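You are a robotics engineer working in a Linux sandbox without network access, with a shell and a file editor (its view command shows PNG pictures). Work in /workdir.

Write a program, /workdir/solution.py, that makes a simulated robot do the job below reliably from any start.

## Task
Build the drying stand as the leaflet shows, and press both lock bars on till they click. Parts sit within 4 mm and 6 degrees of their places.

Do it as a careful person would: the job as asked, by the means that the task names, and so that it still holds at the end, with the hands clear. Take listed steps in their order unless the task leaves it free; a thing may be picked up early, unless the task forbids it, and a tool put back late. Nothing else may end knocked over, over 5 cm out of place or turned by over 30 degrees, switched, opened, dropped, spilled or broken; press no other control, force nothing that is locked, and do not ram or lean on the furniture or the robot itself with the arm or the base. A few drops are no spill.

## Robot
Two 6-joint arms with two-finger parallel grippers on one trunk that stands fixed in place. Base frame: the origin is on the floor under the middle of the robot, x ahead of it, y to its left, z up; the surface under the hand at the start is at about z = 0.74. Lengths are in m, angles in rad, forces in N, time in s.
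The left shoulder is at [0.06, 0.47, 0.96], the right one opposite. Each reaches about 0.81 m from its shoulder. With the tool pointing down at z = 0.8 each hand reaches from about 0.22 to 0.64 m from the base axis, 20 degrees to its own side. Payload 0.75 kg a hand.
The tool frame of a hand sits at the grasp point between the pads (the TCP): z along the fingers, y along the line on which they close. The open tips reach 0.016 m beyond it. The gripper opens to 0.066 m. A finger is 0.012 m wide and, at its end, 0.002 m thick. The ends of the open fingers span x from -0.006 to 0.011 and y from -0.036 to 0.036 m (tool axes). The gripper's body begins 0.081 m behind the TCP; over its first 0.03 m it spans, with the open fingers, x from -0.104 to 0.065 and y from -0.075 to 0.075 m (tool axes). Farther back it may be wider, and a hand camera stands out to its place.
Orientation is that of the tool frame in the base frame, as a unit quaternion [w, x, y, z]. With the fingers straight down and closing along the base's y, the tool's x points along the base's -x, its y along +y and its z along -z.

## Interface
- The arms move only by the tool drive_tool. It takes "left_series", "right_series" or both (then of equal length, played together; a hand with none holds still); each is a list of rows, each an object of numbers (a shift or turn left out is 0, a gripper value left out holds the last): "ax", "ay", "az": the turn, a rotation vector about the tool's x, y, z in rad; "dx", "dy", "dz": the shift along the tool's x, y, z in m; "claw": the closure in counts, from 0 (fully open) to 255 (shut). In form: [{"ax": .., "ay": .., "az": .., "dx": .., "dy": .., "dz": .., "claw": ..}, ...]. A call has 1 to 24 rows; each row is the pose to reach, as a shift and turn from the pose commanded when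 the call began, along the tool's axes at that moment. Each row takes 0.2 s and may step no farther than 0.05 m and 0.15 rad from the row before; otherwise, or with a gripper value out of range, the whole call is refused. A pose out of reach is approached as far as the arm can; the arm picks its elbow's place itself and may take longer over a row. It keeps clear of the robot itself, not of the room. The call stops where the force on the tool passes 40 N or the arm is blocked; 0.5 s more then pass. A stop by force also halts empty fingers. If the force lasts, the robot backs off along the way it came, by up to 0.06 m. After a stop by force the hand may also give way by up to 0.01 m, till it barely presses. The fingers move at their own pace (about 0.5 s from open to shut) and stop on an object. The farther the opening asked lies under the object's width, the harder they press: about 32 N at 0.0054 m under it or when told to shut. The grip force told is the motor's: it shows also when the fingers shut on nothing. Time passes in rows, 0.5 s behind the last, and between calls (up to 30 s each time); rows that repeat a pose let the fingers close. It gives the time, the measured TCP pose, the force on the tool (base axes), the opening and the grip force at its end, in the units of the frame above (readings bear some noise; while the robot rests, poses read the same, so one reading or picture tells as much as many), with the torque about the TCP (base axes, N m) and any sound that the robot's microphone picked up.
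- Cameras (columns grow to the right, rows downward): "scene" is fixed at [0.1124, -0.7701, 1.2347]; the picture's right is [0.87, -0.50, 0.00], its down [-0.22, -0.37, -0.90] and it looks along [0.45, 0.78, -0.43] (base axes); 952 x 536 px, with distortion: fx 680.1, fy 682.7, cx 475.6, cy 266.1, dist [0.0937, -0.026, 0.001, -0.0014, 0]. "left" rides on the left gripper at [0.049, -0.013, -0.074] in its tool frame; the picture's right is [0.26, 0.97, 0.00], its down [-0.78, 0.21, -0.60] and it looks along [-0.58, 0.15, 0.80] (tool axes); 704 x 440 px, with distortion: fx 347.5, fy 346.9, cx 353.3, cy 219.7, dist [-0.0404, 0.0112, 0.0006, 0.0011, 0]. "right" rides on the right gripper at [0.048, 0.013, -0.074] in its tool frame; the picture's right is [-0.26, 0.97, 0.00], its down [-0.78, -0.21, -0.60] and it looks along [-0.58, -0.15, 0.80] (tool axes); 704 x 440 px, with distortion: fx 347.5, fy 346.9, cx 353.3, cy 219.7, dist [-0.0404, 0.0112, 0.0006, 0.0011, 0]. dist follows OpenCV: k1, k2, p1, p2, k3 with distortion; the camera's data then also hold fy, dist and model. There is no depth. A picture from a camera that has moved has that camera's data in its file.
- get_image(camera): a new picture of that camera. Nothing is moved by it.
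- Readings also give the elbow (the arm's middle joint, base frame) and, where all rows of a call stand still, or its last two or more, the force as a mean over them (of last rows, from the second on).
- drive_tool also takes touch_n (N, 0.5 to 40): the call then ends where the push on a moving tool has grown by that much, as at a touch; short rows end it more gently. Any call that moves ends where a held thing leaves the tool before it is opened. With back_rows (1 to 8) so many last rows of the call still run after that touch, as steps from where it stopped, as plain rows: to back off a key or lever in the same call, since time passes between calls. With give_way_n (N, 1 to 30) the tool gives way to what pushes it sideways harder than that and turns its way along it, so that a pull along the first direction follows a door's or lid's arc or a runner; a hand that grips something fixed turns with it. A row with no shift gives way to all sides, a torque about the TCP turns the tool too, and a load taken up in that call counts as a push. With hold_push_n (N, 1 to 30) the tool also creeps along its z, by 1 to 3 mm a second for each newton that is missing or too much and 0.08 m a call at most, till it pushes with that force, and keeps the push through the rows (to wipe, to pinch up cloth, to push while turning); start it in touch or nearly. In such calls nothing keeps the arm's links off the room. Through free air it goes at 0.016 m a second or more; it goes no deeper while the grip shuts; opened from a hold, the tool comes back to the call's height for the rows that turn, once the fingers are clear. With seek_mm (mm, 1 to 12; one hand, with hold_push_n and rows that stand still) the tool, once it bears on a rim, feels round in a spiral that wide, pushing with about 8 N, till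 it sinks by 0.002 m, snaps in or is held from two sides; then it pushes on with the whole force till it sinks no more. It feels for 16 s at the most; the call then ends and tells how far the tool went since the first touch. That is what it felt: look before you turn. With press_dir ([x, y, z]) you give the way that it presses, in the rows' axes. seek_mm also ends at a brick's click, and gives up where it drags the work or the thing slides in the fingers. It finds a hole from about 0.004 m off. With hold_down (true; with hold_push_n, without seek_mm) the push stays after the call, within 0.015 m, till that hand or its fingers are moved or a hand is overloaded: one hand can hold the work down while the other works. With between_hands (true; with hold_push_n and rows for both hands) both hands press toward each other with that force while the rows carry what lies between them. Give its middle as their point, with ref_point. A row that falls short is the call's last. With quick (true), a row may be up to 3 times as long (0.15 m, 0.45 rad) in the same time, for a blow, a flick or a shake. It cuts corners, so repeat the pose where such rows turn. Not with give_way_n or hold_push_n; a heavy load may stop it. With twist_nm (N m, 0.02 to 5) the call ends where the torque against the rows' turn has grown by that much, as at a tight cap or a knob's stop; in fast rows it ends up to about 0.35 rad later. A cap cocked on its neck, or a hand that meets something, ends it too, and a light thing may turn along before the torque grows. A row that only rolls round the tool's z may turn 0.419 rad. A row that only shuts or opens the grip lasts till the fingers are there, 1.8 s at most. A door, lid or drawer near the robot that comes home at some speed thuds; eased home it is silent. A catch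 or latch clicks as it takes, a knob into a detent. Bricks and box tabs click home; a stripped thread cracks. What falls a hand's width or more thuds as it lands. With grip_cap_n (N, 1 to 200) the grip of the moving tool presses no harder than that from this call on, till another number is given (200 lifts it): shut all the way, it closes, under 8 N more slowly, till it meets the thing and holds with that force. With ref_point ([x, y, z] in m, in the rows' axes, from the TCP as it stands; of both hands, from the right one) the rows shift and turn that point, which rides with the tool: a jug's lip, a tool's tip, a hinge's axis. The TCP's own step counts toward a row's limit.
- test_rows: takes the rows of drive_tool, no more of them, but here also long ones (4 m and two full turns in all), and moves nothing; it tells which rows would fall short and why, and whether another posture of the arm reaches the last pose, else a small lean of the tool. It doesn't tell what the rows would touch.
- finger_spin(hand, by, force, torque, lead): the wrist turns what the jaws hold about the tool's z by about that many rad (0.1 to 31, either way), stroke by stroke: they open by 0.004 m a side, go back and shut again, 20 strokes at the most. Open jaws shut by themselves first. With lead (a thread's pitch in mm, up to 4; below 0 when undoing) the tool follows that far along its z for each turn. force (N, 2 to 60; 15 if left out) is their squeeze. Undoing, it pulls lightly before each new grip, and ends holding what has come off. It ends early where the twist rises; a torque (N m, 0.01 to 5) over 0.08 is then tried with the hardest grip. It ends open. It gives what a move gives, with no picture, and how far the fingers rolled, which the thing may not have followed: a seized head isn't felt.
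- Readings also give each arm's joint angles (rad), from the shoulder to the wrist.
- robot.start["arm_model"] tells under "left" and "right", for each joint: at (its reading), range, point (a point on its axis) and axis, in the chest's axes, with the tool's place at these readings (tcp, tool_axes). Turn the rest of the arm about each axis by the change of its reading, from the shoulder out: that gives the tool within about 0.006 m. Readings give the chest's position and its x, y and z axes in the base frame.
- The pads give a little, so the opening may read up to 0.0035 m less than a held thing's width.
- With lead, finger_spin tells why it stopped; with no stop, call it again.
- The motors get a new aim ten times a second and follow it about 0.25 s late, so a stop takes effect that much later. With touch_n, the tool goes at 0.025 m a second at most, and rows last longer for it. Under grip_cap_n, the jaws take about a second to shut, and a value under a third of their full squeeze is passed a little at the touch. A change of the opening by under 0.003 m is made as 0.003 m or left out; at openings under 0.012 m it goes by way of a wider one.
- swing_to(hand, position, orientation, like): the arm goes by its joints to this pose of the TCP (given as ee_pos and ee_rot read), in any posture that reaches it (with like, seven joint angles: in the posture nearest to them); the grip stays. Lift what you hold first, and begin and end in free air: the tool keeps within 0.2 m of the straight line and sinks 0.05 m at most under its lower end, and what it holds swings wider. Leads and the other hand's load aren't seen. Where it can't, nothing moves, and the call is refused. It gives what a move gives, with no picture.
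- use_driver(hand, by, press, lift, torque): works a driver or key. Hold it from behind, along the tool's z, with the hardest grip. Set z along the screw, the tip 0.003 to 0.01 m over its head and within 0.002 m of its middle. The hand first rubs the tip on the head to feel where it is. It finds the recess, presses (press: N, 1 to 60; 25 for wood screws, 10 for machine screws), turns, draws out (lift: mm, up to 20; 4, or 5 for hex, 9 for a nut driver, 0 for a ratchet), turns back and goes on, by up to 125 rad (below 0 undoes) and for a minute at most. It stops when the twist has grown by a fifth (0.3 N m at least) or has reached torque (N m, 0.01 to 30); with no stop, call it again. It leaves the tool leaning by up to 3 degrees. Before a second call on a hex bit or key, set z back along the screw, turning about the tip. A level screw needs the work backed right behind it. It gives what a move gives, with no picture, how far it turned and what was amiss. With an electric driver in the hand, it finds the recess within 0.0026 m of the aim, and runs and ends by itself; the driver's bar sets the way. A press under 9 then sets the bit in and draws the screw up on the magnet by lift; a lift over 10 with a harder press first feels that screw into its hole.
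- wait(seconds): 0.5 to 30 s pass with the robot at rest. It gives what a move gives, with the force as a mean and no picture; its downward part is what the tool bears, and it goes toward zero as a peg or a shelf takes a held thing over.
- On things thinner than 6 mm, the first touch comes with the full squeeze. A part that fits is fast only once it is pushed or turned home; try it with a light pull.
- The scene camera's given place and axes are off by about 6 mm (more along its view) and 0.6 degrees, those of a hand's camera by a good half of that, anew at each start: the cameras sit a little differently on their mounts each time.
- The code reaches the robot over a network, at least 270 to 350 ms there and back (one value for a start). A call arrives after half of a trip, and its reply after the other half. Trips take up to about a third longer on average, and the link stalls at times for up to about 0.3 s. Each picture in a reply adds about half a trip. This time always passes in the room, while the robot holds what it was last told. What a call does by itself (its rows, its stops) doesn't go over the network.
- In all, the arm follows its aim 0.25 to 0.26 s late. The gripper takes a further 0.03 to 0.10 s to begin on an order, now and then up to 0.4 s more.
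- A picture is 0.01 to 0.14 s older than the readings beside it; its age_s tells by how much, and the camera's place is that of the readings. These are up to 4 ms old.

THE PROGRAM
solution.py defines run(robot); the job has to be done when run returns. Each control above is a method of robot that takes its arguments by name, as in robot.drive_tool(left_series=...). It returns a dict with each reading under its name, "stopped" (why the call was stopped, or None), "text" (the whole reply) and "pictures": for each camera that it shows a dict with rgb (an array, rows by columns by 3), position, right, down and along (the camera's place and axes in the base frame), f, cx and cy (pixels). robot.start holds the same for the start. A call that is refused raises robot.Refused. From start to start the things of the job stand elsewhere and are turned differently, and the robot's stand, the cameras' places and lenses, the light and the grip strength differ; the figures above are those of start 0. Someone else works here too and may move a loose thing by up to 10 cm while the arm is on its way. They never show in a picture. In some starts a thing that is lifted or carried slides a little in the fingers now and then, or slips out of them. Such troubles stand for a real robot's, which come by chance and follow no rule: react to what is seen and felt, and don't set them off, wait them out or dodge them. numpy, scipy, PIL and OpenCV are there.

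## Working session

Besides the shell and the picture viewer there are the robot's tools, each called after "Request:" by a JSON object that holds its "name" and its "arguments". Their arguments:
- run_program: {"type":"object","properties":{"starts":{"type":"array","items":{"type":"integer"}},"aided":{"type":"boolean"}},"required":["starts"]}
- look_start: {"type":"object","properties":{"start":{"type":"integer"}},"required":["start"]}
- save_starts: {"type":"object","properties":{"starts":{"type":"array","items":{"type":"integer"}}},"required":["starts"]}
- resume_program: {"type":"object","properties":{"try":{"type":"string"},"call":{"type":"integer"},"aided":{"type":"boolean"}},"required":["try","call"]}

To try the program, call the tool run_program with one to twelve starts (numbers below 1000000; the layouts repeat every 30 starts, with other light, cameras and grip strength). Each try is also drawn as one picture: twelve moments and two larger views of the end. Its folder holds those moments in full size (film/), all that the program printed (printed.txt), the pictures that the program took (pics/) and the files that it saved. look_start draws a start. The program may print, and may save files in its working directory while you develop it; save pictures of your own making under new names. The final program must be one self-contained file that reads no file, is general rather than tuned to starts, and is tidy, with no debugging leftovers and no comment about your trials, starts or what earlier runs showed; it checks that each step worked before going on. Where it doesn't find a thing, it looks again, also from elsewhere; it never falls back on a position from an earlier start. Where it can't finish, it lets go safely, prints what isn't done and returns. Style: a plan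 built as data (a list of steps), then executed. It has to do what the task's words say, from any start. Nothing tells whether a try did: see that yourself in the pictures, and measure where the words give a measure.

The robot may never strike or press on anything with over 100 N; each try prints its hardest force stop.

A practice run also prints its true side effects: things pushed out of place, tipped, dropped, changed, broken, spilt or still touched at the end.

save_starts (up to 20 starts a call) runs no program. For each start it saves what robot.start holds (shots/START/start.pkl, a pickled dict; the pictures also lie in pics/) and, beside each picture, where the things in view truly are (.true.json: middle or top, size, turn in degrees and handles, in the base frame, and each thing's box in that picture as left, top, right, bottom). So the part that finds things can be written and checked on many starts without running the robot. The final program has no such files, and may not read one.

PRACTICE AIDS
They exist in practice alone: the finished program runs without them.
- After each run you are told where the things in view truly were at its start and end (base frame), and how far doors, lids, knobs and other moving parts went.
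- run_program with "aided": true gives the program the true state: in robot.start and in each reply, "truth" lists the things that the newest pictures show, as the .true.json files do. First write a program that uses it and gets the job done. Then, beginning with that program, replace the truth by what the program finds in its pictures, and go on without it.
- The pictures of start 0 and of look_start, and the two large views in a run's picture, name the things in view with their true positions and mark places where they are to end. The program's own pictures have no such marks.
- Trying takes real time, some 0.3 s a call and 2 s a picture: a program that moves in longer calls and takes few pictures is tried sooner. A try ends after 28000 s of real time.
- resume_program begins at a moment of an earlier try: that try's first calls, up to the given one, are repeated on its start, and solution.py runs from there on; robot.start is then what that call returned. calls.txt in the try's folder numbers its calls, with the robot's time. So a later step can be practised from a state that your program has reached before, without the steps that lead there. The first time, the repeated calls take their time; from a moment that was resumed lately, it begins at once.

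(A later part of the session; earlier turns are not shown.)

```bash
cd /workdir/dev; cat src/i_plan.py
```

```text
# --------------------------------------------------------------------------
# Planning: which hand takes which part how, and where the base should stand
# --------------------------------------------------------------------------

HALF_TURNS = turn("z", degrees(0, 180))
APPROACH = 70 * MM
LAST_STRETCH = 5 * MM
HOVER = 30 * MM
WORST_COST = 15.0
RELAY_COST = 2.5
TOW_COST = 0.9
HITCH_X = 113.3


class Grip:
    """The ways to pinch one kind of part: poses of the hand in the part's axes.

    Lengths are given in mm and angles in degrees, for the part as it lies.
    Twins are the turns that leave the part looking the same.
    """

    def __init__(self, kind, width, opening, height, places, yaws, tilts, twins=HALF_TURNS):
        self.width, self.opening, self.twins = width * MM, opening * MM, twins
        tips = products(shift(np.array(places) * MM, 0, height * MM), turn("z", degrees(yaws)),
                        shift(z=5 * MM * np.abs(np.sin(degrees(tilts)))) @ turn("y", degrees(tilts)))
        self.hands = invert(LYING[kind]) @ tips @ DOWN @ invert(TIP)
        self.costs = np.abs(tips[:, 0, 3] - places[0] * MM) / (100 * MM)

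    def around(self, poses):
        """Poses of the hand, by pose of the part, twin and pinch."""
        return np.reshape(poses, (-1, 1, 1, 4, 4)) @ (self.twins[:, None] @ self.hands)


GRIPS = {
    "base": Grip("base", 14, 21.5, 12, [HITCH_X], [90, -90], [-35, -18, 0, 18, 35]),
    "tray": Grip("tray", 10, 26, 9, [0], [0], [-35, -25, -12, 0, 12, 25, 35]),
    "upright": Grip("upright", 44, 56, 2, [-3], [0, 180], [-35, -27, -15, 0, 15, 30]),
    "rail": Grip("rail", 10, 20, 3, [0, 30, -30, 60, -60], [0], [-35, -20, 0, 20, 35],
                 products(HALF_TURNS, turn("x", degrees(0, 10, -10, 20, -20, 32, -32, 44, -44)))),
    "bar": Grip("bar", 16, 26, 2, [0, 20, -20], [0], [-38, -28, -15, 0, 15, 28, 38]),
}

# How far above their seats the parts first meet the stand.
ENTRY = {"tray": RECESS_DEPTH, "upright": SLOT_DEPTH, "rail": UPRIGHT_TOP - NOTCH_Z, "bar": PEG_HEIGHT}
# The points of each part that have to find their way in.
LEADS = {"tray": lift(rectangle(*TRAY[:2]), 0), "upright": lift(rectangle(UPRIGHT_THICK, STEM_WIDTH), 0),
         "rail": lift(rectangle(2 * SLOT_X, 0), 0), "bar": lift(rectangle(0, 64 * MM), 0)}

Transfer = collections.namedtuple("Transfer", "cost arm part pinch goal")
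IMPOSSIBLE = Transfer(np.inf, None, None, None, None)


def reach(arm, hands, rise=50 * MM):
    """How awkward it is for an arm to have its hand at and above these poses."""
    (joints, strain), (raised, raised_strain) = arm.solve(hands), arm.solve(shift(z=rise) @ hands)
    lean = np.arccos(np.clip(-hands[..., 2, 2], -1, 1))
    cost = np.maximum(strain, 0.5 * raised_strain) + 0.5 * lean ** 2 + 2 * hands[..., 2, 1] ** 2 - 0.15 * hands[..., 2, 0]
    return np.where((lean < 95 * DEG) & (np.abs(raised - joints).max(-1) < 0.6), cost, np.inf)


def tow_paths():
    """Paths of the base, in its own axes, as one end is drawn along a straight line and the other trails."""
    hitch, wheelbase = HITCH_X * MM, HITCH_X * MM + BASE[0] / 2
    courses, lengths = degrees(np.arange(-180, 180, 18))[:, None], np.arange(15) * 14 * MM
    skews = 2 * np.arctan(np.tan(-courses / 2) * np.exp(-lengths / wheelbase))
    paths = shift(hitch) @ turn("z", courses) @ shift(lengths) @ turn("z", skews) @ shift(-hitch)
    return HALF_TURNS[:, None, None] @ paths @ HALF_TURNS[:, None, None]


class Yard:
    """Where a series of tows can bring the base, past the other things on the board."""

    PATHS = tow_paths()
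    CORNERS = lift(rectangle(*BASE[:2]), 0)
    OUTLINE = np.concatenate([*(along(*side, 15 * MM) for side in zip(CORNERS, np.roll(CORNERS, 1, 0))),
                              0.98 * CORNERS, lift(rectangle(BASE[0] + 12 * MM, 12 * MM), 0)])

    def __init__(self, world, others):
        self.world, grip = world, GRIPS["base"]
        self.fine, self.coarse = (world.grid(cell, (0.3, 0.33)) for cell in (3 * MM, 20 * MM))
        points = self.fine.reshape(-1, 3) + 9 * MM * UP
        gaps = [other.shape.distance(apply(invert(other.pose), points)) for other in [world.cradles, *others]]
        self.rooms = np.min(gaps, 0).reshape(self.fine.shape[:2])
        hitches = products(shift(*self.coarse.reshape(-1, 3).T), turn("z", degrees(np.arange(0, 180, 15))), shift(-HITCH_X * MM))
        efforts = [reach(arm, hitches[:, None] @ grip.hands).min(1) for arm in world.arms.values()]
        self.efforts = np.min(efforts, 0).reshape(*self.coarse.shape[:2], -1)

    @staticmethod
    def cells(grid, points):
        cells = ((points - grid[0, 0])[..., :2] / (grid[1, 0, 0] - grid[0, 0, 0])).round().astype(int)
        return tuple(np.moveaxis(np.clip(cells, 0, np.array(grid.shape[:2]) - 1), -1, 0))

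    def room(self, poses):
        """The gap to other things, and the overhang."""
        gaps = self.rooms[self.cells(self.fine, apply(poses, self.OUTLINE))]
        return gaps.min(-1), self.world.overhang(apply(poses, self.CORNERS)).max(-1)

    def effort(self, poses, ends):
        hitches = poses[:, :3, 3] + poses[:, :3, 0] * HITCH_X * MM * (1 - 2 * ends[:, None])
        headings = (np.arctan2(poses[:, 1, 0], poses[:, 0, 0]) / (15 * DEG)).round().astype(int) % 12
        return self.efforts[(*self.cells(self.coarse, hitches), headings)]

    def tows(self, starts):
        """All tows from some poses, as columns: last pose, cost, and indices of start, end, course and length."""
        least, most = self.room(self.world.base.pose)
        ways, columns = np.indices((len(starts), *self.PATHS.shape[:2])).reshape(3, -1).T, []
        efforts = self.effort(starts[ways[:, 0]], ways[:, 1])
        for length in range(1, self.PATHS.shape[2]):
            poses = starts[ways[:, 0]] @ self.PATHS[ways[:, 1], ways[:, 2], length]
            (rooms, overhangs), efforts = self.room(poses), np.maximum(efforts, self.effort(poses, ways[:, 1]))
            free = (rooms > min(6 * MM, least - 2 * MM)) & (overhangs < max(20 * MM, most + 5 * MM)) & (efforts < 6)
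            ways, efforts = ways[free], efforts[free]
            columns.append((poses[free], TOW_COST + 0.3 * efforts + 0.02 * length, np.c_[ways, np.full(len(ways), length)]))
        return [np.concatenate(column) for column in zip(*columns)]

    def explore(self, starts, costs):
        """The poses that lie within a few tows of some poses, their costs, and from which of these they are reached."""
        poses, origins, fresh = starts, np.arange(len(starts)), np.arange(len(starts))
        for _ in range(4):
            reached, extra, ways = self.tows(poses[fresh])
            count, before = len(poses), fresh[ways[:, 0]]
            poses, costs, origins = np.r_[poses, reached], np.r_[costs, costs[before] + extra], np.r_[origins, origins[before]]
            order = np.argsort(costs)
            kept = order[np.unique((slot_places(poses[order]) / (20 * MM)).round() @ 100.0 ** np.arange(4), return_index=True)[1]]
            poses, costs, origins, fresh = poses[kept], costs[kept], origins[kept], np.flatnonzero(kept >= count)
        rooms, overhangs = self.room(poses)
        return poses, costs + np.interp(rooms, [6 * MM, 20 * MM], [1, 0]) + np.interp(overhangs, [0, 20 * MM], [0, 1]), origins


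def slot_places(bases):
    return apply(bases, SLOTS[:, :3, 3])[..., :2].reshape(-1, 4)


class Planner:
    """Plans for the parts as they lie or, in a rehearsal, for stand-ins of them."""

    def __init__(self, world, stand_ins=None):
        self.world, self.stand_ins = world, stand_ins
        self.arms = list(world.arms.values())

    def parts(self, *without):
        parts = self.stand_ins or [part for part in self.world.parts if part.found and not part.holder]
        return [part for part in parts if part not in without]

    def scenery(self, *without):
        world = self.world
        return [world.trunk, world.surroundings, world.board, *self.parts(*without)]

    def viewpoint(self, arm, points, distances, elevations, bodies=(), shunned=()):
        """The cost and the joint angles of the best view of some points for a
        hand's camera, past these bodies and away from the shunned poses."""
        joints, costs = viewpoints(arm, points.mean(0), distances, elevations)
        hand, here, lens = arm.hand.pose, arm.camera.pose, self.world.lenses[arm]
        cameras = arm.poses(joints, arm.gap)[2] @ arm.camera.local
        fingers = [Body(finger.shape, hand @ shift(y=sign * WIDEST_GAP / 2)) for finger, sign in zip(arm.fingers, (1, -1))]
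        seen = apply(here @ invert(cameras), points).reshape(-1, 3)
        shown = (lens.holds(lens.project(seen)[0], 25) & ~hidden(seen, here[:3, 3], fingers)).reshape(-1, len(points))
        eyes = cameras[:, :3, 3]
        costs = costs + 0.15 * np.linalg.norm(joints - arm.joints, axis=1) + 4 * np.linalg.norm(eyes - points.mean(0), axis=1)
        for camera in shunned:
            costs += np.interp(np.linalg.norm(eyes - camera[:3, 3], axis=1), [0.05, 0.15], [2, 0])
            costs += np.interp(cameras[:, :3, 0] @ camera[:3, 0], [0.3, 1], [0, 1])
        chosen = np.argsort(costs - 6 * shown.mean(1))[:800]
        space = Space(arm, [*self.scenery(), *bodies], WIDEST_GAP)
        chosen = chosen[space.clearance(joints[chosen], 30 * MM) >= 30 * MM][:60]
        views = [(costs[index] - 6 * (shown[index] & ~hidden(points, eyes[index], space.obstacles)).mean(), joints[index])
                 for index in chosen]
        return min(views, key=lambda view: view[0], default=(np.inf, None))

    @staticmethod
    def approachable(arm, kind, hands, costs, obstacles, short=0.0, enough=40):
        """The costs, made infinite but for the cheapest poses that the open hand can get to, or that far short of."""
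        flat, poses = costs.ravel(), hands.reshape(-1, 4, 4)
        order, free = np.argsort(flat)[:np.isfinite(flat).sum()], np.full(flat.shape, np.inf)
        space = Space(arm, obstacles, GRIPS[kind].opening)
        while len(order) and np.isfinite(free).sum() < enough:
            chosen, order = order[:150], order[150:]
            for back, margin in [(short, 0.5 * MM), (APPROACH / 2, 4 * MM), (APPROACH, 5 * MM)]:
                joints, strain = arm.solve(poses[chosen] @ shift(z=-back))
                chosen = chosen[np.isfinite(strain) & (space.clearance(joints, margin) >= margin)]
            free[chosen] = flat[chosen]
        return free.reshape(costs.shape)

    def picks(self, arm, part):
        """The cost of picking a part up, by twin and pinch."""
        hands = GRIPS[part.kind].around(part.pose)[0]
        costs = reach(arm, hands) + GRIPS[part.kind].costs
        return self.approachable(arm, part.kind, hands, costs, self.scenery(part), LAST_STRETCH)

    def places(self, arm, kind, goals, obstacles, extra=0.0):
        """The cost of putting a part down, by goal, twin and pinch."""
        hands = GRIPS[kind].around(goals)
        return self.approachable(arm, kind, hands, reach(arm, hands) + extra, obstacles)

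    def transfers(self, parts, targets):
        """For each target (goals, their costs and further obstacles) the best
        way to bring one of the parts to one of its goals."""
        kind, best = parts[0].kind, [IMPOSSIBLE] * len(targets)
        for arm in self.arms:
            picks = np.array([self.picks(arm, part) for part in parts])
            for index, (goals, goal_costs, obstacles) in enumerate(targets):
                totals = self.places(arm, kind, goals, self.scenery(*parts) + obstacles,
                                     picks.min((0, 1)) + np.reshape(goal_costs, (-1, 1, 1)))
                if totals.min(initial=np.inf) < best[index].cost:
                    goal, _, pinch = np.unravel_index(totals.argmin(), totals.shape)
                    part, twin = np.unravel_index(picks[..., pinch].argmin(), picks.shape[:2])
                    hold = GRIPS[kind].twins[twin] @ GRIPS[kind].hands[pinch]
                    best[index] = Transfer(totals.min(), arm, parts[part], hold, goals[goal])
        return best

    def spots(self, part, others, spacing, room, turns=360):
        """Poses at which a part could lie on the board with some room around it, and the room there."""
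        xs, ys = (np.arange(-size / 2, size / 2, spacing) for size in BOARD[:2])
        poses = products(shift(xs), shift(y=ys), turn("z", degrees(np.arange(0, turns, 15))), LYING[part.kind])
        poses = poses[(np.abs(apply(poses, part.shape.vertices)[..., :2]) < BOARD[:2] / 2).all((1, 2))]
        poses, rooms = self.world.board.pose @ poses, np.full(len(poses), np.inf)
        for other in [self.world.cradles, *others]:
            rooms = np.minimum(rooms, separation(part.shape, poses, other))
            poses, rooms = poses[rooms > room], rooms[rooms > room]
        return poses, rooms

    def relay(self, part, goal):
        """The best way to lay a part down where a new pinch can bring it to a goal."""
        spots, rooms = self.spots(part, self.parts(part), 25 * MM, 12 * MM, 360 if part.kind == "upright" else 180)
        if part.kind == "rail":
            spots, rooms = (array[::1 + len(array) // 100] for array in (spots, rooms))
        onward, obstacles = np.full(len(spots), np.inf), self.scenery(part)
        hands = GRIPS[part.kind].around(spots)
        for arm in self.arms:
            totals = reach(arm, hands) + self.places(arm, part.kind, goal, obstacles)[0].min(0)
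            totals[totals > totals.min((1, 2), keepdims=True)] = np.inf
            onward = np.minimum(onward, self.approachable(arm, part.kind, hands, totals, obstacles, enough=600).min((1, 2)))
        costs = onward + np.interp(rooms, [12 * MM, 30 * MM], [0.6, 0]) + RELAY_COST / 2
        return self.transfers([part], [(spots[costs < np.inf], costs[costs < np.inf], [])])[0]

    def next_move(self, parts, goals):
        """The next move toward filling the goals with the parts, and which goal it fills (None for a relay).
        The goal that would be the hardest to fill last is taken first."""
        rest = [[Body(parts[0].shape, other) for other in goals if other is not goal] for goal in goals]
        moves = self.transfers(parts, [(goal[None], 0.0, bodies) for goal, bodies in zip(goals * 2, [[]] * len(goals) + rest)])
        index = int(np.minimum([move.cost for move in moves], WORST_COST).reshape(2, -1).sum(0).argmax())
        if moves[index].cost > RELAY_COST:
            if min(move.cost for move in moves) > RELAY_COST and parts[0].kind == "upright":
                index = int(np.argmax([min(self.places(arm, "upright", goal, self.scenery(*parts) + bodies).min() for arm in self.arms)
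                                       for goal, bodies in zip(goals, rest)]))
            relay = min((self.relay(part, goals[index]) for part in parts[:2]), key=lambda move: move.cost)
            if relay.cost < moves[index].cost:
                return relay, None
        return moves[index], index

    def rehearse(self, base, kind):
        """The cost of fitting the parts of one kind with the base at a pose and all earlier kinds fitted."""
        earlier = list(SEATS)[:list(SEATS).index(kind)]
        stand_ins = [Body(part.shape, part.pose, part.kind) for part in self.parts() if part.kind not in ["base", *earlier]]
        loose, goals = [part for part in stand_ins if part.kind == kind], list(base @ SEATS[kind])
        stand_ins += [Body(SHAPES["base"], base), *(Body(SHAPES[each], base @ seat) for each in earlier for seat in SEATS[each])]
        planner, total = Planner(self.world, stand_ins), 0.0
        for _ in range(2 * len(loose)):
            move, index = planner.next_move(loose, goals) if loose else (IMPOSSIBLE, None)
            if move.cost == np.inf:
                break
            total, move.part.pose = total + move.cost, move.goal
            if index is not None:
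                loose.remove(move.part)
                del goals[index]
        return total + WORST_COST * len(loose)

    def estimate(self, bases, kind):
        """The same by reach alone, for many poses of the base."""
        parts, grip = [part.pose for part in self.parts() if part.kind == kind], GRIPS[kind]
        if not parts:
            return 0.0
        table = WORST_COST
        for arm in self.arms:
            picks = reach(arm, grip.around(parts)).min(1)[:, None, None] + grip.costs
            places = np.array([reach(arm, grip.around(bases @ seat)).min(1) for seat in SEATS[kind]])
            relayed = places.min(-1) + np.minimum(picks.min(-1), 2 * RELAY_COST) + RELAY_COST
            table = np.minimum(table, np.minimum((places + picks).min(-1), relayed))
        return np.min([table[range(len(parts)), order].sum(0)
                       for order in itertools.permutations(range(len(SEATS[kind])), len(parts))], 0)

    def tow(self, end, course, length, fitted):
        """The best hold for a tow, with the base's path as the move's goal."""
        base, grip = self.world.base, GRIPS["base"]
        path, pinches = base.pose @ Yard.PATHS[end, course, :length + 1], grip.twins[end] @ grip.hands
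        moves = [Transfer(cost, arm, base, pinch, path)
                 for arm in self.arms for cost, pinch in zip(reach(arm, path[:, None] @ pinches).max(0), pinches) if cost < np.inf]
        for move in sorted(moves, key=lambda move: move.cost):
            joints = move.arm.solve(path @ move.pinch)[0]
            if np.abs(np.diff(joints, axis=0)).max() < 1 and Space(move.arm, self.scenery(*fitted), grip.opening).allows(joints, 2 * MM):
                return move
        return IMPOSSIBLE

    def base_move(self, kinds, intended=None):
        """The first of some tows that make fitting these kinds of parts easier by more than they cost,
        and the pose that they lead to. A pose that was intended before is favoured."""
        base, best = self.world.base, (None, None)
        fitted = [part for part in self.parts() if base in (part, part.parent)]
        bound = sum(self.rehearse(base.pose, kind) for kind in kinds) - 2.0
        if bound < TOW_COST:
            return best
        yard = Yard(self.world, self.parts(*fitted))
        firsts, costs, ways = yard.tows(base.pose[None])
        moves = [self.tow(*way[1:], fitted) for way in ways]
        possible = [index for index, move in enumerate(moves) if move.cost < np.inf]
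        if not possible:
            return best
        spots, costs, origins = yard.explore(firsts[possible], costs[possible])
        estimates = {kind: self.estimate(spots, kind) + np.zeros(len(spots)) for kind in kinds}
        hopes, places = sum(estimates.values()) + costs, slot_places(spots)
        for tried in range(40):
            favoured = intended is not None and tried < 2
            index = (hopes + np.abs(places - slot_places(intended)).max(1) / (8 * MM) if favoured else hopes).argmin()
            if hopes.min() + 0.3 * tried >= bound:
                break
            total = hopes[index] - 1.5 * favoured
            for kind in sorted(kinds, key=["tray", "bar", "upright", "rail"].index):
                if total < bound:
                    total += self.rehearse(spots[index], kind) - estimates[kind][index]
            if total < bound:
                best, bound = (moves[possible[origins[index]]]._replace(cost=total), spots[index]), total
            hopes[np.abs(places - places[index]).max(1) < 25 * MM] = np.inf
        return best
```

```bash
cd /workdir/dev; cat src/j_hands.py
```

```text
# --------------------------------------------------------------------------
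# Handling: looking, picking up, sliding, lowering and letting go
# --------------------------------------------------------------------------

# Patches to search, in the board's axes: middle (x, y) and half size (x, y).
SEARCH_AREAS = [(0, -0.17, 0.19, 0.11), (-0.02, 0, 0.16, 0.14), (-0.02, 0.21, 0.16, 0.11), (0.1, 0, 0.14, 0.14),
                (-0.12, 0.1, 0.1, 0.15), (-0.12, -0.1, 0.1, 0.15), (0, 0.3, 0.18, 0.06), (0.15, -0.15, 0.1, 0.15),
                (0.15, 0.15, 0.1, 0.15)]
# Further heights to search at: across other parts, on the base, on the tray, on top of the stand.
SEARCH_LEVELS = np.array([6, 20, 34, 162]) * MM


def patch(x, y, half_x, half_y):
    return np.array([(x + i * half_x, y + j * half_y, 30 * MM) for i in np.linspace(-1, 1, 6) for j in np.linspace(-1, 1, 6)])


def misfit(shape, pose, goal):
    """How far a shape's points lie from where they belong, at the most."""
    return np.linalg.norm(apply(pose, shape.vertices) - apply(goal, shape.vertices), axis=1).max()


class Hands:
    def __init__(self, robot):
        self.world = World()
        self.rig = Rig(robot, self.world)
        self.planner = Planner(self.world)
        self.arms = list(self.world.arms.values())
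        self.pictures_taken = collections.Counter()
        self.views = collections.defaultdict(list)
        for arm in self.arms:
            self.rig.anchor(arm)

    def other(self, arm):
        return self.arms[arm is self.arms[0]]

    def held(self, arm):
        return next((part for part in self.world.parts if part.holder is arm), None)

    def bodies(self, arm, joints):
        """An arm's bodies and its load, at these joint angles."""
        poses, part = arm.poses(joints, arm.gap), self.held(arm)
        load = [Body(part.shape, poses[2] @ part.local)] if part else []
        return [Body(body.shape, pose) for body, pose in zip(arm.bodies, poses)] + load

    def space(self, arm, gap, scenery=True):
        part, other = self.held(arm), self.other(arm)
        obstacles = self.bodies(other, other.joints) + (self.planner.scenery() if scenery else [])
        return Space(arm, obstacles, gap, part and Body(part.shape, part.local))

    def moved(self, arm, stop=None):
        """Checks after a move that the load is still held and that the arm was not stopped."""
        part = self.held(arm)
        if part and arm.gap < GRIPS[part.kind].width - 5 * MM:
            part.lay(part.pose, 10, 5)
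            part.dropped = True
            self.world.lose(part)
            raise Trouble(f"the {part.kind} is not between the fingers")
        if stop:
            raise Trouble(f"the {arm.name} arm was {stop}")

    def travel(self, arm, joints, gap=None, then=()):
        """Takes an arm to joint angles, first parking the other if that is in the way there or of what then follows."""
        widest = max(arm.gap, gap or 0.0)
        path = None
        if self.space(arm, widest, scenery=False).allows(np.array([joints, *then]), TRAVEL_CLEARANCE):
            path = self.space(arm, widest).route(arm.joints, joints)
        if path is None and joints is not PARKED:
            self.park(self.other(arm))
            path = self.space(arm, widest).route(arm.joints, joints)
        if path is None:
            raise Trouble(f"the {arm.name} arm has no free way")
        self.moved(arm, self.rig.follow(arm, path, gap))

    def park(self, arm):
        if np.abs(arm.joints - PARKED).max() > 0.05:
            self.travel(arm, PARKED)

    def glide(self, arm, pose, **options):
        self.moved(arm, self.rig.glide(arm, pose, **options))

    def look(self, *arms):
        """Takes a picture with each of these hands and updates the belief."""
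        pictures = [self.rig.photograph(arm) for arm in arms]
        for arm, picture in zip(arms, pictures):
            self.pictures_taken[arm] += 1
            if self.pictures_taken[arm] <= 3 and not self.held(arm):
                self.world.aim_camera(arm, picture)
        return pictures, self.world.absorb(pictures)

    def overlook(self, arms, points, distances, elevations, views):
        """Brings the best placed of these hands' cameras over some points, for a view that is added to earlier ones."""
        options = [(*self.planner.viewpoint(arm, points, distances, elevations, self.bodies(self.other(arm), PARKED), views), arm)
                   for arm in arms]
        _, joints, arm = min(options, key=lambda option: option[0])
        if joints is None:
            raise Trouble("no camera can get a view")
        views.append(arm.poses(joints, arm.gap)[2] @ arm.camera.local)
        self.park(self.other(arm))
        self.travel(arm, joints, WIDEST_GAP)
        return arm

    def search(self, *kinds):
        """Looks from above till no thing of these kinds is lost: first where one was last, then all over."""
        world = self.world
        for _ in range(4):
            if world.lost("board"):
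                points = apply(world.board.pose, patch(0, 0, 0.24, 0.33))
                world.detect(self.look(self.overlook(self.arms, points, [0.45, 0.52], [62, 74, 85], self.views["board"]))[0][0])
        lasts = [apply(invert(world.board.pose), part.pose[:3, 3]) for part in world.lost(*kinds)]
        areas = [(*place[:2].round(2), size, size) for size in (0.12, 0.15) for place in lasts if place[2] > -0.05]
        for area in areas + SEARCH_AREAS:
            if world.board.found and world.lost(*kinds):
                points, views = apply(world.board.pose, patch(*area)), self.views[area]
                picture = self.look(self.overlook(self.arms, points, [0.28, 0.35, 0.42], [62, 74, 85], views))[0][0]
                thorough = len(views) > 1 or any(part.dropped for part in world.lost(*kinds))
                world.detect(picture, SEARCH_LEVELS if thorough else ())
        if world.lost(*kinds):
            world.phantoms.clear()

    def watch(self, arm, points, bodies, shunned=()):
        """Brings a free hand's camera close to some points, if it can get there."""
        _, joints = self.planner.viewpoint(arm, points, [0.16, 0.21, 0.27, 0.35], [25, 38, 52], bodies, shunned)
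        if joints is not None:
            path = self.space(arm, WIDEST_GAP).route(arm.joints, joints)
            if path is not None:
                self.moved(arm, self.rig.follow(arm, path, WIDEST_GAP))

    def grasp(self, move):
        """Closes a hand on a part, looking twice on the way in."""
        arm, part, grip = move.arm, move.part, GRIPS[move.part.kind]
        planned = part.pose
        above, at = arm.solve(planned @ move.pinch @ shift(z=[-APPROACH, 0]))[0]
        roomy = Space(arm, self.planner.scenery(), WIDEST_GAP).allows(above, 12 * MM)
        if not roomy:
            self.rig.grip(arm, grip.opening)
        self.travel(arm, above, WIDEST_GAP if roomy else None, [at])
        part.unsettle(1.5, 0.7)
        for back, stride in [(22 * MM, 8 * MM), (LAST_STRETCH, 5 * MM)]:
            verdict = Evidence(self.look(arm)[1], part)
            if verdict.count > 25 and not verdict.likely:
                self.world.lose(part)
                self.world.phantoms.append(Body(part.shape, planned))
            if not part.found or misfit(part.shape, part.pose, planned) > 15 * MM:
                raise Trouble(f"the {part.kind} is not where it was")
            self.approach(arm, part, move.pinch @ shift(z=-back), 6 * MM, stride=stride, gap=grip.opening)
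        self.approach(arm, part, move.pinch, 1.8 * MM, gap=grip.width + 4 * MM)
        self.rig.grip(arm, 0.0)
        part.pinch(arm, move.pinch)
        self.moved(arm)

    def approach(self, arm, part, offset, tolerance, **options):
        """Glides to a pose in a part's axes, a second time if the first falls short."""
        for _ in range(2):
            self.glide(arm, part.pose @ offset, **options)
            if apart(arm.hand.pose, part.pose @ offset)[0] < tolerance:
                return
        if apart(arm.hand.pose, part.pose @ offset)[0] > tolerance + 2.5 * MM:
            part.unsettle(5, 3)
            raise Trouble(f"the fingers did not get down beside the {part.kind}")

    def pick(self, move):
        rise = 14 * MM + (ENTRY[move.part.kind] if move.part.parent else 0.0)
        self.grasp(move)
        lifted = shift(z=rise) @ move.arm.hand.pose
        self.glide(move.arm, lifted, stride=5 * MM)
        self.glide(move.arm, lifted @ shift(z=-50 * MM), stride=12 * MM)

    def back_off(self, arm):
        """Draws a hand back from the work, along the fingers or upward, whichever has more room."""
        hand, steps = arm.hand.pose, np.linspace(0.25, 1, 4) * APPROACH
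        ways = [hand @ shift(z=-steps), shift(z=steps / 2) @ hand @ shift(z=-steps / 2), shift(z=steps) @ hand]
        rooms = []
        for way in ways:
            joints, strain = arm.solve(way)
            rooms.append(self.space(arm, arm.gap).clearance(joints, 2 * MM).sum() - np.isinf(strain).sum())
        self.glide(arm, ways[np.argmax(rooms)][-1], stride=10 * MM)

    def open_fingers(self, arm, gap):
        self.rig.follow(arm, [arm.joints])
        self.rig.grip(arm, gap)

    def tow(self, move):
        """Pinches the base's end wall, raises that end a little and draws the base along a path."""
        arm, base = move.arm, move.part
        self.park(self.other(arm))
        self.grasp(move)
        path = base.pose @ invert(move.goal[0]) @ move.goal
        halfway = [between(first, last, share) for first, last in zip(path, path[1:]) for share in (0, 0.5)]
        hands = np.array([*(shift(z=4 * MM) @ np.array([*halfway, path[-1]])), path[-1]]) @ invert(base.local)
        stop = self.rig.follow(arm, arm.solve(hands)[0])
        reached = base.pose
        self.open_fingers(arm, GRIPS["base"].opening + 2 * MM)
        base.lay(shift(*reached[:2, 3], self.world.board.pose[2, 3]) @ turn("z", heading(reached)), 10, 5)
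        self.world.board.unsettle(1, 0.3)
        self.back_off(arm)
        self.moved(arm, stop)

    def placing(self, arm, goals, goal_costs=0.0):
        """The goal, and the twin of it, that a hand can best bring its load to."""
        part = self.held(arm)
        twins = GRIPS[part.kind].twins
        hands = np.reshape(goals, (-1, 1, 4, 4)) @ twins @ invert(part.local)
        costs = reach(arm, hands) + np.reshape(goal_costs, (-1, 1))
        costs = self.planner.approachable(arm, part.kind, shift(z=2 * MM) @ hands, costs, self.planner.scenery())
        if not np.isfinite(costs).any():
            raise Trouble(f"the {part.kind} can't be put down as it is held")
        goal, twin = np.unravel_index(costs.argmin(), costs.shape)
        return np.reshape(goals, (-1, 4, 4))[goal], twins[twin]

    def lay_down(self, arm, goals, goal_costs=0.0):
        """Lays what a hand holds flat at the best of some spots."""
        part = self.held(arm)
        goal, twin = self.placing(arm, goals, goal_costs)
        above, at = arm.solve(shift(z=[HOVER + 10 * MM, 0]) @ goal @ twin @ invert(part.local))[0]
        self.travel(arm, above, then=[at])
        part.unsettle(2, 1.5)
        self.look(arm)
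        self.glide(arm, goal @ twin @ invert(part.local), stride=5 * MM)
        self.open_fingers(arm, GRIPS[part.kind].opening)
        part.lay(goal, 4, 3)
        self.back_off(arm)
        self.look(arm)

    def insert(self, arm, seat):
        """Lowers what a hand holds into a seat of the stand, watched by both cameras, and lets go."""
        part, base, watcher = self.held(arm), self.world.base, self.other(arm)
        entry, twin = ENTRY[part.kind], self.placing(arm, base.pose @ seat)[1]

        def hand(height):
            return shift(z=height) @ base.pose @ seat @ twin @ invert(part.local)

        def miss():
            offsets = apply(part.pose @ invert(twin), LEADS[part.kind]) - apply(base.pose @ seat, LEADS[part.kind])
            return np.linalg.norm(offsets[:, :2], axis=1).max(), offsets[:, 2].max()

        above, at = arm.solve(hand([entry + HOVER, 0]))[0]
        self.travel(arm, above, then=[at])
        points = part.shape.probes[part.shape.probes[:, 2] < 60 * MM]
        self.watch(watcher, apply(shift(z=entry + 5 * MM) @ base.pose @ seat, points[::1 + len(points) // 30]),
                   self.bodies(arm, above) + self.bodies(arm, at) + self.bodies(arm, arm.solve(hand(0) @ shift(z=-APPROACH))[0]))
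        part.unsettle(2, 1.5)
        self.look(arm, watcher)
        self.glide(arm, hand(entry + 8 * MM))
        for _ in range(8):
            part.unsettle(0.3, 0.2)
            self.look(arm, watcher)
            for _ in range(4):
                self.glide(arm, hand(entry + 2.5 * MM), stride=4 * MM)
                if miss()[0] < 0.7 * MM:
                    break
            self.glide(arm, hand(max(entry - 6 * MM, -1 * MM)), stride=4 * MM)
            part.unsettle(0.5, 0.5)
            base.unsettle(0.3, 0.1)
            self.look(arm, watcher)
            if miss()[1] < entry - 2.5 * MM:
                break
            self.glide(arm, shift(z=5 * MM) @ arm.hand.pose)
        else:
            raise Trouble(f"the {part.kind} does not go in")
        self.glide(arm, hand(0), stride=4 * MM, push=-5 * UP)
        if part.kind == "bar":
            self.press(arm)
        self.open_fingers(arm, GRIPS[part.kind].opening)
        part.put(part.pose @ invert(twin), spread(1.5, 1.2))
        part.holder, part.dropped = None, False
        part.attach(base)
        base.unsettle(1, 0.5)
        self.back_off(arm)
        self.look(arm, watcher)

    def press(self, arm):
        """Pushes down, harder each time, till there is a click."""
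        joints = arm.joints
        for force in (28, 40, 52, 62):
            if not self.rig.clicked:
                self.rig.follow(arm, [joints], push=-force * UP)

    def tap(self, part):
        """Presses on the top of a part with shut fingers."""
        top = shift(*apply(part.pose, part.shape.middle + part.shape.half * UP))
        hands = products(top, turn("z", degrees(np.arange(0, 360, 20))), turn("y", degrees(-45, -30, -15, 0, 15, 30, 45)), DOWN, invert(TIP))
        costs = np.array([self.planner.approachable(arm, "rail", hands, reach(arm, hands), self.planner.scenery(part))
                          for arm in self.arms])
        if costs.min() == np.inf:
            raise Trouble(f"no hand can press on the {part.kind}")
        side, index = np.unravel_index(costs.argmin(), costs.shape)
        arm, offset = self.arms[side], invert(part.pose) @ hands[index]
        above, at = arm.solve(hands[index] @ shift(z=[-APPROACH, 0]))[0]
        self.travel(arm, above, WIDEST_GAP, [at])
        self.look(arm)
        self.approach(arm, part, shift(z=6 * MM) @ offset, 1.8 * MM, gap=0.0)
        self.glide(arm, part.pose @ offset, stride=3 * MM, push=-5 * UP)
        self.press(arm)
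        self.back_off(arm)
```

```bash
cd /workdir/dev; cat src/k_job.py src/h_rig.py src/g_space.py
```

```text
# --------------------------------------------------------------------------
# The job
# --------------------------------------------------------------------------

class Job(Hands):
    """The checks and the actions that the plan is made of."""

    def __init__(self, robot):
        super().__init__(robot)
        self.surprises = {}
        self.arranged, self.locked = set(), set()
        self.intended = None
        self.inspected = False

    def occupants(self, kind):
        """The parts that sit in their seats, by the seat's number."""
        seated = {}
        for part, (index, seat) in itertools.product(self.planner.parts(), enumerate(SEATS[kind])):
            offset = invert(self.world.base.pose @ seat) @ part.pose
            straight = min(abs(offset[0, 0]), 1 if kind == "rail" else offset[2, 2]) > np.cos(4 * DEG)
            if part.kind == kind and straight and np.linalg.norm(apply(offset, part.shape.middle) - part.shape.middle) < 3.2 * MM:
                seated[index] = part
        return seated

    def has_found(self, *kinds):
        return not self.world.lost(*kinds)

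    def find(self, *kinds):
        if not self.pictures_taken:
            self.look(*self.arms)
        self.search(*kinds)

    def is_calibrated(self, name):
        return len(self.views[name]) >= 3 and self.surprises[name] < 4 * MM

    def calibrate(self, name):
        """Looks at the board from a new and lower posture, and notes how far off the arm's model was."""
        board, arm, views = self.world.board, self.world.arms[name], self.views[name]
        self.surprises[name] = np.inf
        points = apply(board.pose, patch(0, -0.12 * arm.chain.side, 0.17, 0.17))
        self.overlook([arm], points, [max(0.44 - 0.08 * len(views), 0.28)], [50, 65, 80], views)
        believed = invert(board.pose) @ arm.hand.pose
        self.world.detect(self.look(arm)[0][0])
        self.surprises[name] = apart(believed, invert(board.pose) @ arm.hand.pose)[0]

    def is_arranged(self, *kinds):
        return kinds in self.arranged

    def arrange(self, *kinds):
        move, self.intended = self.planner.base_move(kinds, self.intended)
        if move:
            self.tow(move)
            self.examine(1)
        else:
            self.arranged.add(kinds)

    def examine(self, count):
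        """Looks afresh at the base and at all that has been put on it, from that many sides."""
        base, views = self.world.base, []
        parts = [part for part in self.planner.parts() if part.parent is base]
        for part in parts:
            part.unsettle(1, 0.7)
        points = np.concatenate([apply(part.pose, part.shape.probes[::1 + len(part.shape.probes) // 8]) for part in [base, *parts]])
        for _ in range(count):
            self.look(self.overlook(self.arms, points, [0.27, 0.33, 0.4], [35, 50, 65], views))

    def has_fitted(self, kind, count):
        return len(self.occupants(kind)) >= count

    def fit(self, kind, _):
        """Makes one move toward filling a seat."""
        world = self.world
        self.search(kind)
        seated = self.occupants(kind)
        loose = [part for part in self.planner.parts(*seated.values()) if part.kind == kind]
        if not loose or not world.base.found:
            return
        if any(part.parent for part in loose) and not self.inspected:
            self.inspect()
            return
        loose = [part for part in loose if part.dropped or part.parent] or loose
        if loose[0].parent and any(self.occupants(each) for each in {"upright": ["rail"], "rail": ["bar"]}.get(kind, [])):
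            raise Trouble(f"the {kind} sits badly under other parts")
        free = [index for index in range(len(SEATS[kind])) if index not in seated]
        move, choice = self.planner.next_move(loose, list(world.base.pose @ SEATS[kind][free]))
        if move.cost == np.inf:
            raise Trouble(f"no hand can bring the {kind} to its place")
        self.inspected = self.rig.clicked = False
        self.pick(move)
        if choice is None:
            self.lay_down(move.arm, move.goal)
        else:
            self.insert(move.arm, SEATS[kind][free[choice]])
            if kind == "bar" and self.rig.clicked:
                self.locked.add(free[choice])

    def has_locked(self, count):
        return len(self.locked) >= count

    def lock(self, _):
        for index, bar in self.occupants("bar").items():
            if index not in self.locked:
                self.inspected = self.rig.clicked = False
                self.tap(bar)
                if self.rig.clicked:
                    self.locked.add(index)

    def is_inspected(self):
        return self.inspected

    def inspect(self):
        self.examine(2)
        self.inspected = True

    def recover(self):
        """Lays down what is still held, and draws the hands back from what they are close to."""
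        for arm in self.arms:
            part = self.held(arm)
            if part:
                self.glide(arm, shift(z=HOVER) @ arm.hand.pose)
                spots, rooms = self.planner.spots(part, self.planner.parts(), 25 * MM, 6 * MM)
                self.lay_down(arm, spots, np.interp(rooms, [6 * MM, 30 * MM], [2, 0]))
            elif not self.space(arm, WIDEST_GAP).allows(arm.joints, 15 * MM) or arm.gap < 5 * MM:
                self.back_off(arm)

    def is_clear(self):
        return all(np.abs(arm.joints - PARKED).max() <= 0.05 and not self.held(arm) for arm in self.arms)

    def clear(self):
        for arm in self.arms:
            self.park(arm)


# A step is tried till its check holds. Where a vital one fails, only the last step follows.
Step = collections.namedtuple("Step", "name check action arguments tries vital")

PLAN = [
    Step("find the base", Job.has_found, Job.find, ("board", "base"), 5, True),
    *(Step(f"learn the {name} arm's errors", Job.is_calibrated, Job.calibrate, (name,), 6, False) for name in ("right", "left")),
    Step("find all parts", Job.has_found, Job.find, tuple(KIT), 1, False),
    Step("bring the base's recess within reach", Job.is_arranged, Job.arrange, ("tray",), 4, False),
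    Step("lay the tray into the base", Job.has_fitted, Job.fit, ("tray", 1), 10, True),
    Step("bring the base within reach of both hands", Job.is_arranged, Job.arrange, ("upright", "rail", "bar"), 10, False),
    *(Step(f"stand upright {count} in its slot", Job.has_fitted, Job.fit, ("upright", count), 10, True) for count in (1, 2)),
    *(Step(f"lay rail {count} into its notches", Job.has_fitted, Job.fit, ("rail", count), 10, True) for count in (1, 2, 3, 4)),
    Step("set lock bar 1 on its pegs", Job.has_fitted, Job.fit, ("bar", 1), 10, True),
    Step("set lock bar 2 on its pegs", Job.has_fitted, Job.fit, ("bar", 2), 10, True),
    Step("press both lock bars till they click", Job.has_locked, Job.lock, (2,), 3, False),
    Step("look the stand over", Job.is_inspected, Job.inspect, (), 4, False),
    Step("take the hands clear", Job.is_clear, Job.clear, (), 4, False),
]


def next_step(job, tries):
    """The first step that is not done and may still be tried."""
    blocked = False
    for each in PLAN:
        if not each.check(job, *each.arguments):
            if tries[each] < each.tries and (not blocked or each is PLAN[-1]):
                return each
            blocked |= each.vital
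    return None


def run(robot):
    job, tries = Job(robot), collections.Counter()
    while current := next_step(job, tries):
        tries[current] += 1
        try:
            job.recover()
            current.action(job, *current.arguments)
        except Trouble as trouble:
            print(f"{current.name}: {trouble}")
    undone = [each.name for each in PLAN if not each.check(job, *each.arguments)]
    print("Not done: " + "; ".join(undone) if undone else "The stand is built, and both lock bars have clicked.")
# --------------------------------------------------------------------------
# Driving the robot
# --------------------------------------------------------------------------

# How far a joint gives per N m, and how far its friction lets it trail its aim.
SOFTNESS = np.array([0.0014, 0.0014, 0.00105, 0.005, 0.005, 0.01])
PLAY = np.array([0.0023, 0.0033, 0.007, 0.003, 0.003, 0.003])
PLAY_PER_LOAD = np.array([0, 0.00083, 0, 0, 0, 0])
ROWS_PER_CALL = 24


class Trouble(Exception):
    """A step did not go as it should; it may be tried again."""


def quaternion(pose):
    x, y, z, w = Rotation.from_matrix(pose[:3, :3]).as_quat()
    return [float(value) for value in (w, x, y, z)]


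class Rig:
    """The robot's controls, in terms of the world's true poses."""

    def __init__(self, robot, world):
        self.robot, self.world = robot, world
        self.aims = {}
        self.reply = None
        self.clicked = False
        self.take(robot.start)

    def take(self, reply):
        self.reply = reply
        self.clicked |= any(sound in str(reply.get("heard")) for sound in ("snap", "click"))
        for name, arm in self.world.arms.items():
            joints = np.delete(np.array(reply[name + "_joint angles"], float), 2)
            slopes = arm.chain.jacobian(joints)[:3]
            miss = reply[name + "_ee_pos"] - arm.chain.tool(joints)[:3, 3]
            arm.set_joints(joints + slopes.T @ np.linalg.solve(slopes @ slopes.T + 0.02 * np.eye(3), miss))
            arm.set_gap(reply[name + "_finger_gap"])

    def force(self, arm):
        return np.array(self.reply[arm.name + "_force"])

    def photograph(self, arm):
        arm.hand.loosen(spread(0.1, 0.06))
        return self.world.develop(arm, self.robot.get_image(camera=arm.name)["pictures"][arm.name])

    @staticmethod
    def aim_for(arm, joints, lean=0.0, push=np.zeros(3)):
        """The pose to command so that the soft joints come to rest at these angles."""
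        load = arm.chain.load(joints)
        torque = arm.chain.jacobian(joints)[:3].T @ push
        lean = np.clip(lean + torque / 0.3, -1, 1)
        return arm.chain.tool(joints + SOFTNESS * (torque - load) + (PLAY + PLAY_PER_LOAD * np.abs(load)) * lean)

    def anchor(self, arm):
        """Makes the commanded pose known exactly, by swinging to where the arm is."""
        aim = self.aim_for(arm, arm.joints)
        try:
            self.take(self.robot.swing_to(hand=arm.name, position=aim[:3, 3].tolist(), orientation=quaternion(aim),
                                          like=np.insert(arm.joints, 2, 0).tolist()))
            self.aims[arm] = aim
        except self.robot.Refused:
            self.aims.setdefault(arm, aim)

    def send(self, arm, aims, gap=None, **options):
        """Commands poses, one a row. Gives the reason if the robot stopped."""
        poses = [self.aims[arm]]
        for aim in aims:
            distance, angle = apart(poses[-1], aim)
            count = int(max(distance / 0.045, angle / 0.125)) + 1
            poses += [between(poses[-1], aim, share) for share in np.arange(1, count + 1) / count]
        claw = {} if gap is None else {"claw": int(round(255 * (1 - np.clip(gap / WIDEST_GAP, 0, 1))))}
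        for first in range(1, len(poses), ROWS_PER_CALL):
            batch, into = poses[first:first + ROWS_PER_CALL], invert(self.aims[arm])
            rows = [dict(zip(("dx", "dy", "dz", "ax", "ay", "az"), to_twist(into @ pose).tolist()), **claw) for pose in batch]
            self.take(self.robot.drive_tool(**{arm.name + "_series": rows}, **options))
            self.aims[arm] = batch[-1]
            reason = self.reply["stopped"]
            if reason:
                self.aims[arm] = arm.chain.tool(arm.joints)
                self.anchor(arm)
                return reason
        return None

    def follow(self, arm, path, gap=None, push=np.zeros(3)):
        """Moves along joint angles, leading each joint by its friction. It ends
        pushing with the given force or, without one, with the joints at ease."""
        aims, lean = [], np.zeros(6)
        for previous, joints in zip([arm.joints, *path], path):
            lean = np.clip(lean + (joints - previous) / 0.001, -1, 1)
            aims.append(self.aim_for(arm, joints, lean))
        return self.send(arm, aims + [aims[-1], self.aim_for(arm, path[-1], 0.0, push)], gap)

    def glide(self, arm, pose, stride=8 * MM, gap=None, push=np.zeros(3)):
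        """Moves the hand straight to a pose."""
        start = arm.hand.pose
        distance, angle = apart(start, pose)
        count = int(max(distance / stride, angle / 0.06)) + 1
        path, _ = arm.solve(np.array([between(start, pose, share) for share in np.arange(1, count + 1) / count]))
        return self.follow(arm, np.unwrap([arm.joints, *path], axis=0)[1:], gap, push)

    def grip(self, arm, gap):
        """Opens or shuts the fingers, and waits till they stand."""
        for _ in range(3):
            self.send(arm, [self.aims[arm]] * 2, gap)
            if abs(arm.gap - gap) < 2 * MM or (gap < arm.gap and self.reply[arm.name + "_finger_force"] > 15):
                break


# --------------------------------------------------------------------------
# Free space: clearances, routes and viewpoints
# --------------------------------------------------------------------------

PARKED = np.array([0.45, -0.25, 1.75, 0.0, 1.35, 0.45])
TRAVEL_CLEARANCE = 22 * MM
DETOURS = products(shift(z=[0, 0.05, 0.11, 0.19]), shift([0, 0.06, -0.06, 0, 0], [0, 0, 0, 0.06, -0.06]))
GAZES = turn("x", degrees(-18, -8, 6))


def separation(shape, poses, obstacle, limit=30 * MM):
    """The gap between a shape at each of some poses and an obstacle, up to a limit."""
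    other, slack = obstacle.shape, shape.margin + obstacle.shape.margin
    gaps, into = np.full(len(poses), limit), invert(obstacle.pose)
    near = np.flatnonzero(other.beside(apply(into, apply(poses, shape.middle[None])[:, 0]), shape.radius + slack + limit))
    if len(near):
        relative = into @ poses[near]
        for solid, points in [(other, apply(relative, shape.probes)), (shape, apply(invert(relative), other.probes))]:
            rows, columns = np.nonzero(solid.beside(points, slack + limit))
            np.minimum.at(gaps, near[rows], solid.distance(points[rows, columns]) - slack)
    return gaps


def joint_path(chain, start, end, stride=30 * MM):
    """Evenly spaced joint angles after the start, in steps that fit a row."""
    tools = chain.tool(np.linspace(start, end, 9))
    distance, angle = np.max([apart(*pair) for pair in zip(tools, tools[1:])], 0) * 8
    return np.linspace(start, end, int(max(distance / stride, angle / 0.11)) + 2)[1:]


class Body:
    """A shape at a given pose."""

    def __init__(self, shape, pose, kind=None):
        self.shape, self.pose, self.kind = shape, pose, kind


class Space:
    """The room that one arm has, with what it carries (a shape and its pose in the hand)."""

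    def __init__(self, arm, obstacles, gap, load=None):
        self.arm, self.gap, self.load = arm, gap, load
        self.obstacles = [Body(obstacle.shape, obstacle.pose) for obstacle in obstacles]

    def gaps(self, joints, limit):
        """The gaps at each row of joint angles, for one pair of bodies after the other."""
        movers = list(zip([body.shape for body in self.arm.bodies], self.arm.poses(np.atleast_2d(joints), self.gap)))[1:]
        if self.load:
            movers.append((self.load.shape, movers[1][1] @ self.load.pose))
        for (shape, poses), obstacle in itertools.product(movers[::-1], self.obstacles):
            yield separation(shape, poses, obstacle, limit)

    def clearance(self, joints, limit=TRAVEL_CLEARANCE):
        return np.min(list(self.gaps(joints, limit)), 0)

    def allows(self, joints, margin):
        return all((gaps >= margin).all() for gaps in self.gaps(joints, max(np.max(margin), 0.0)))

    def route(self, start, goal):
        """Joint angles along a free way, by places above both ends where needed; None without one."""
        chain = self.arm.chain
        tools = chain.tool(np.array([start, goal]))
        at_ends = self.clearance([start, goal]) - 3 * MM

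        def free_leg(first, last):
            leg = joint_path(chain, first, last)
            away = np.linalg.norm(chain.tool(leg)[:, None, :3, 3] - tools[:, :3, 3], axis=2)
            return self.allows(leg, np.minimum((at_ends + 0.1 * away).min(1), TRAVEL_CLEARANCE))

        def exits(joints, tool):
            vias, strain = chain.solve(products(DETOURS, tool, shift(z=[0, -50 * MM])))
            vias = vias[np.isfinite(strain) & (np.abs(vias - joints).max(1) < 1.2)]
            return [joints, *(via for via in [*vias[1:], PARKED] if free_leg(joints, via))]

        if free_leg(start, goal):
            return joint_path(chain, start, goal)
        ways = [np.array([start, *vias, goal]) for vias in itertools.product(exits(start, tools[0]), exits(goal, tools[1]))]
        ways.sort(key=lambda way: np.linalg.norm(np.diff(way, axis=0)[:, :3], axis=1).sum())
        for way in ways[:20] + ways[20::1 + len(ways) // 150] + [np.array([start, PARKED, PARKED, goal])]:
            if all(free_leg(way[leg], way[leg + 1]) for leg in (1, 0, 2)):
                return np.concatenate([joint_path(chain, *leg) for leg in zip(way, way[1:])])
        return None


def viewpoints(arm, target, distances, elevations):
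    """Joint angles at which the hand's camera faces a point, and their strain."""
    cameras = products(shift(*target), turn("z", degrees(np.arange(0, 360, 20))), turn("y", np.pi / 2 + degrees(elevations)),
                       shift(z=-np.array(distances)), turn("z", degrees(np.arange(0, 360, 30))), GAZES)
    joints, strain = arm.solve(cameras @ invert(arm.camera.local))
    return joints[strain < 1.5], strain[strain < 1.5]
```

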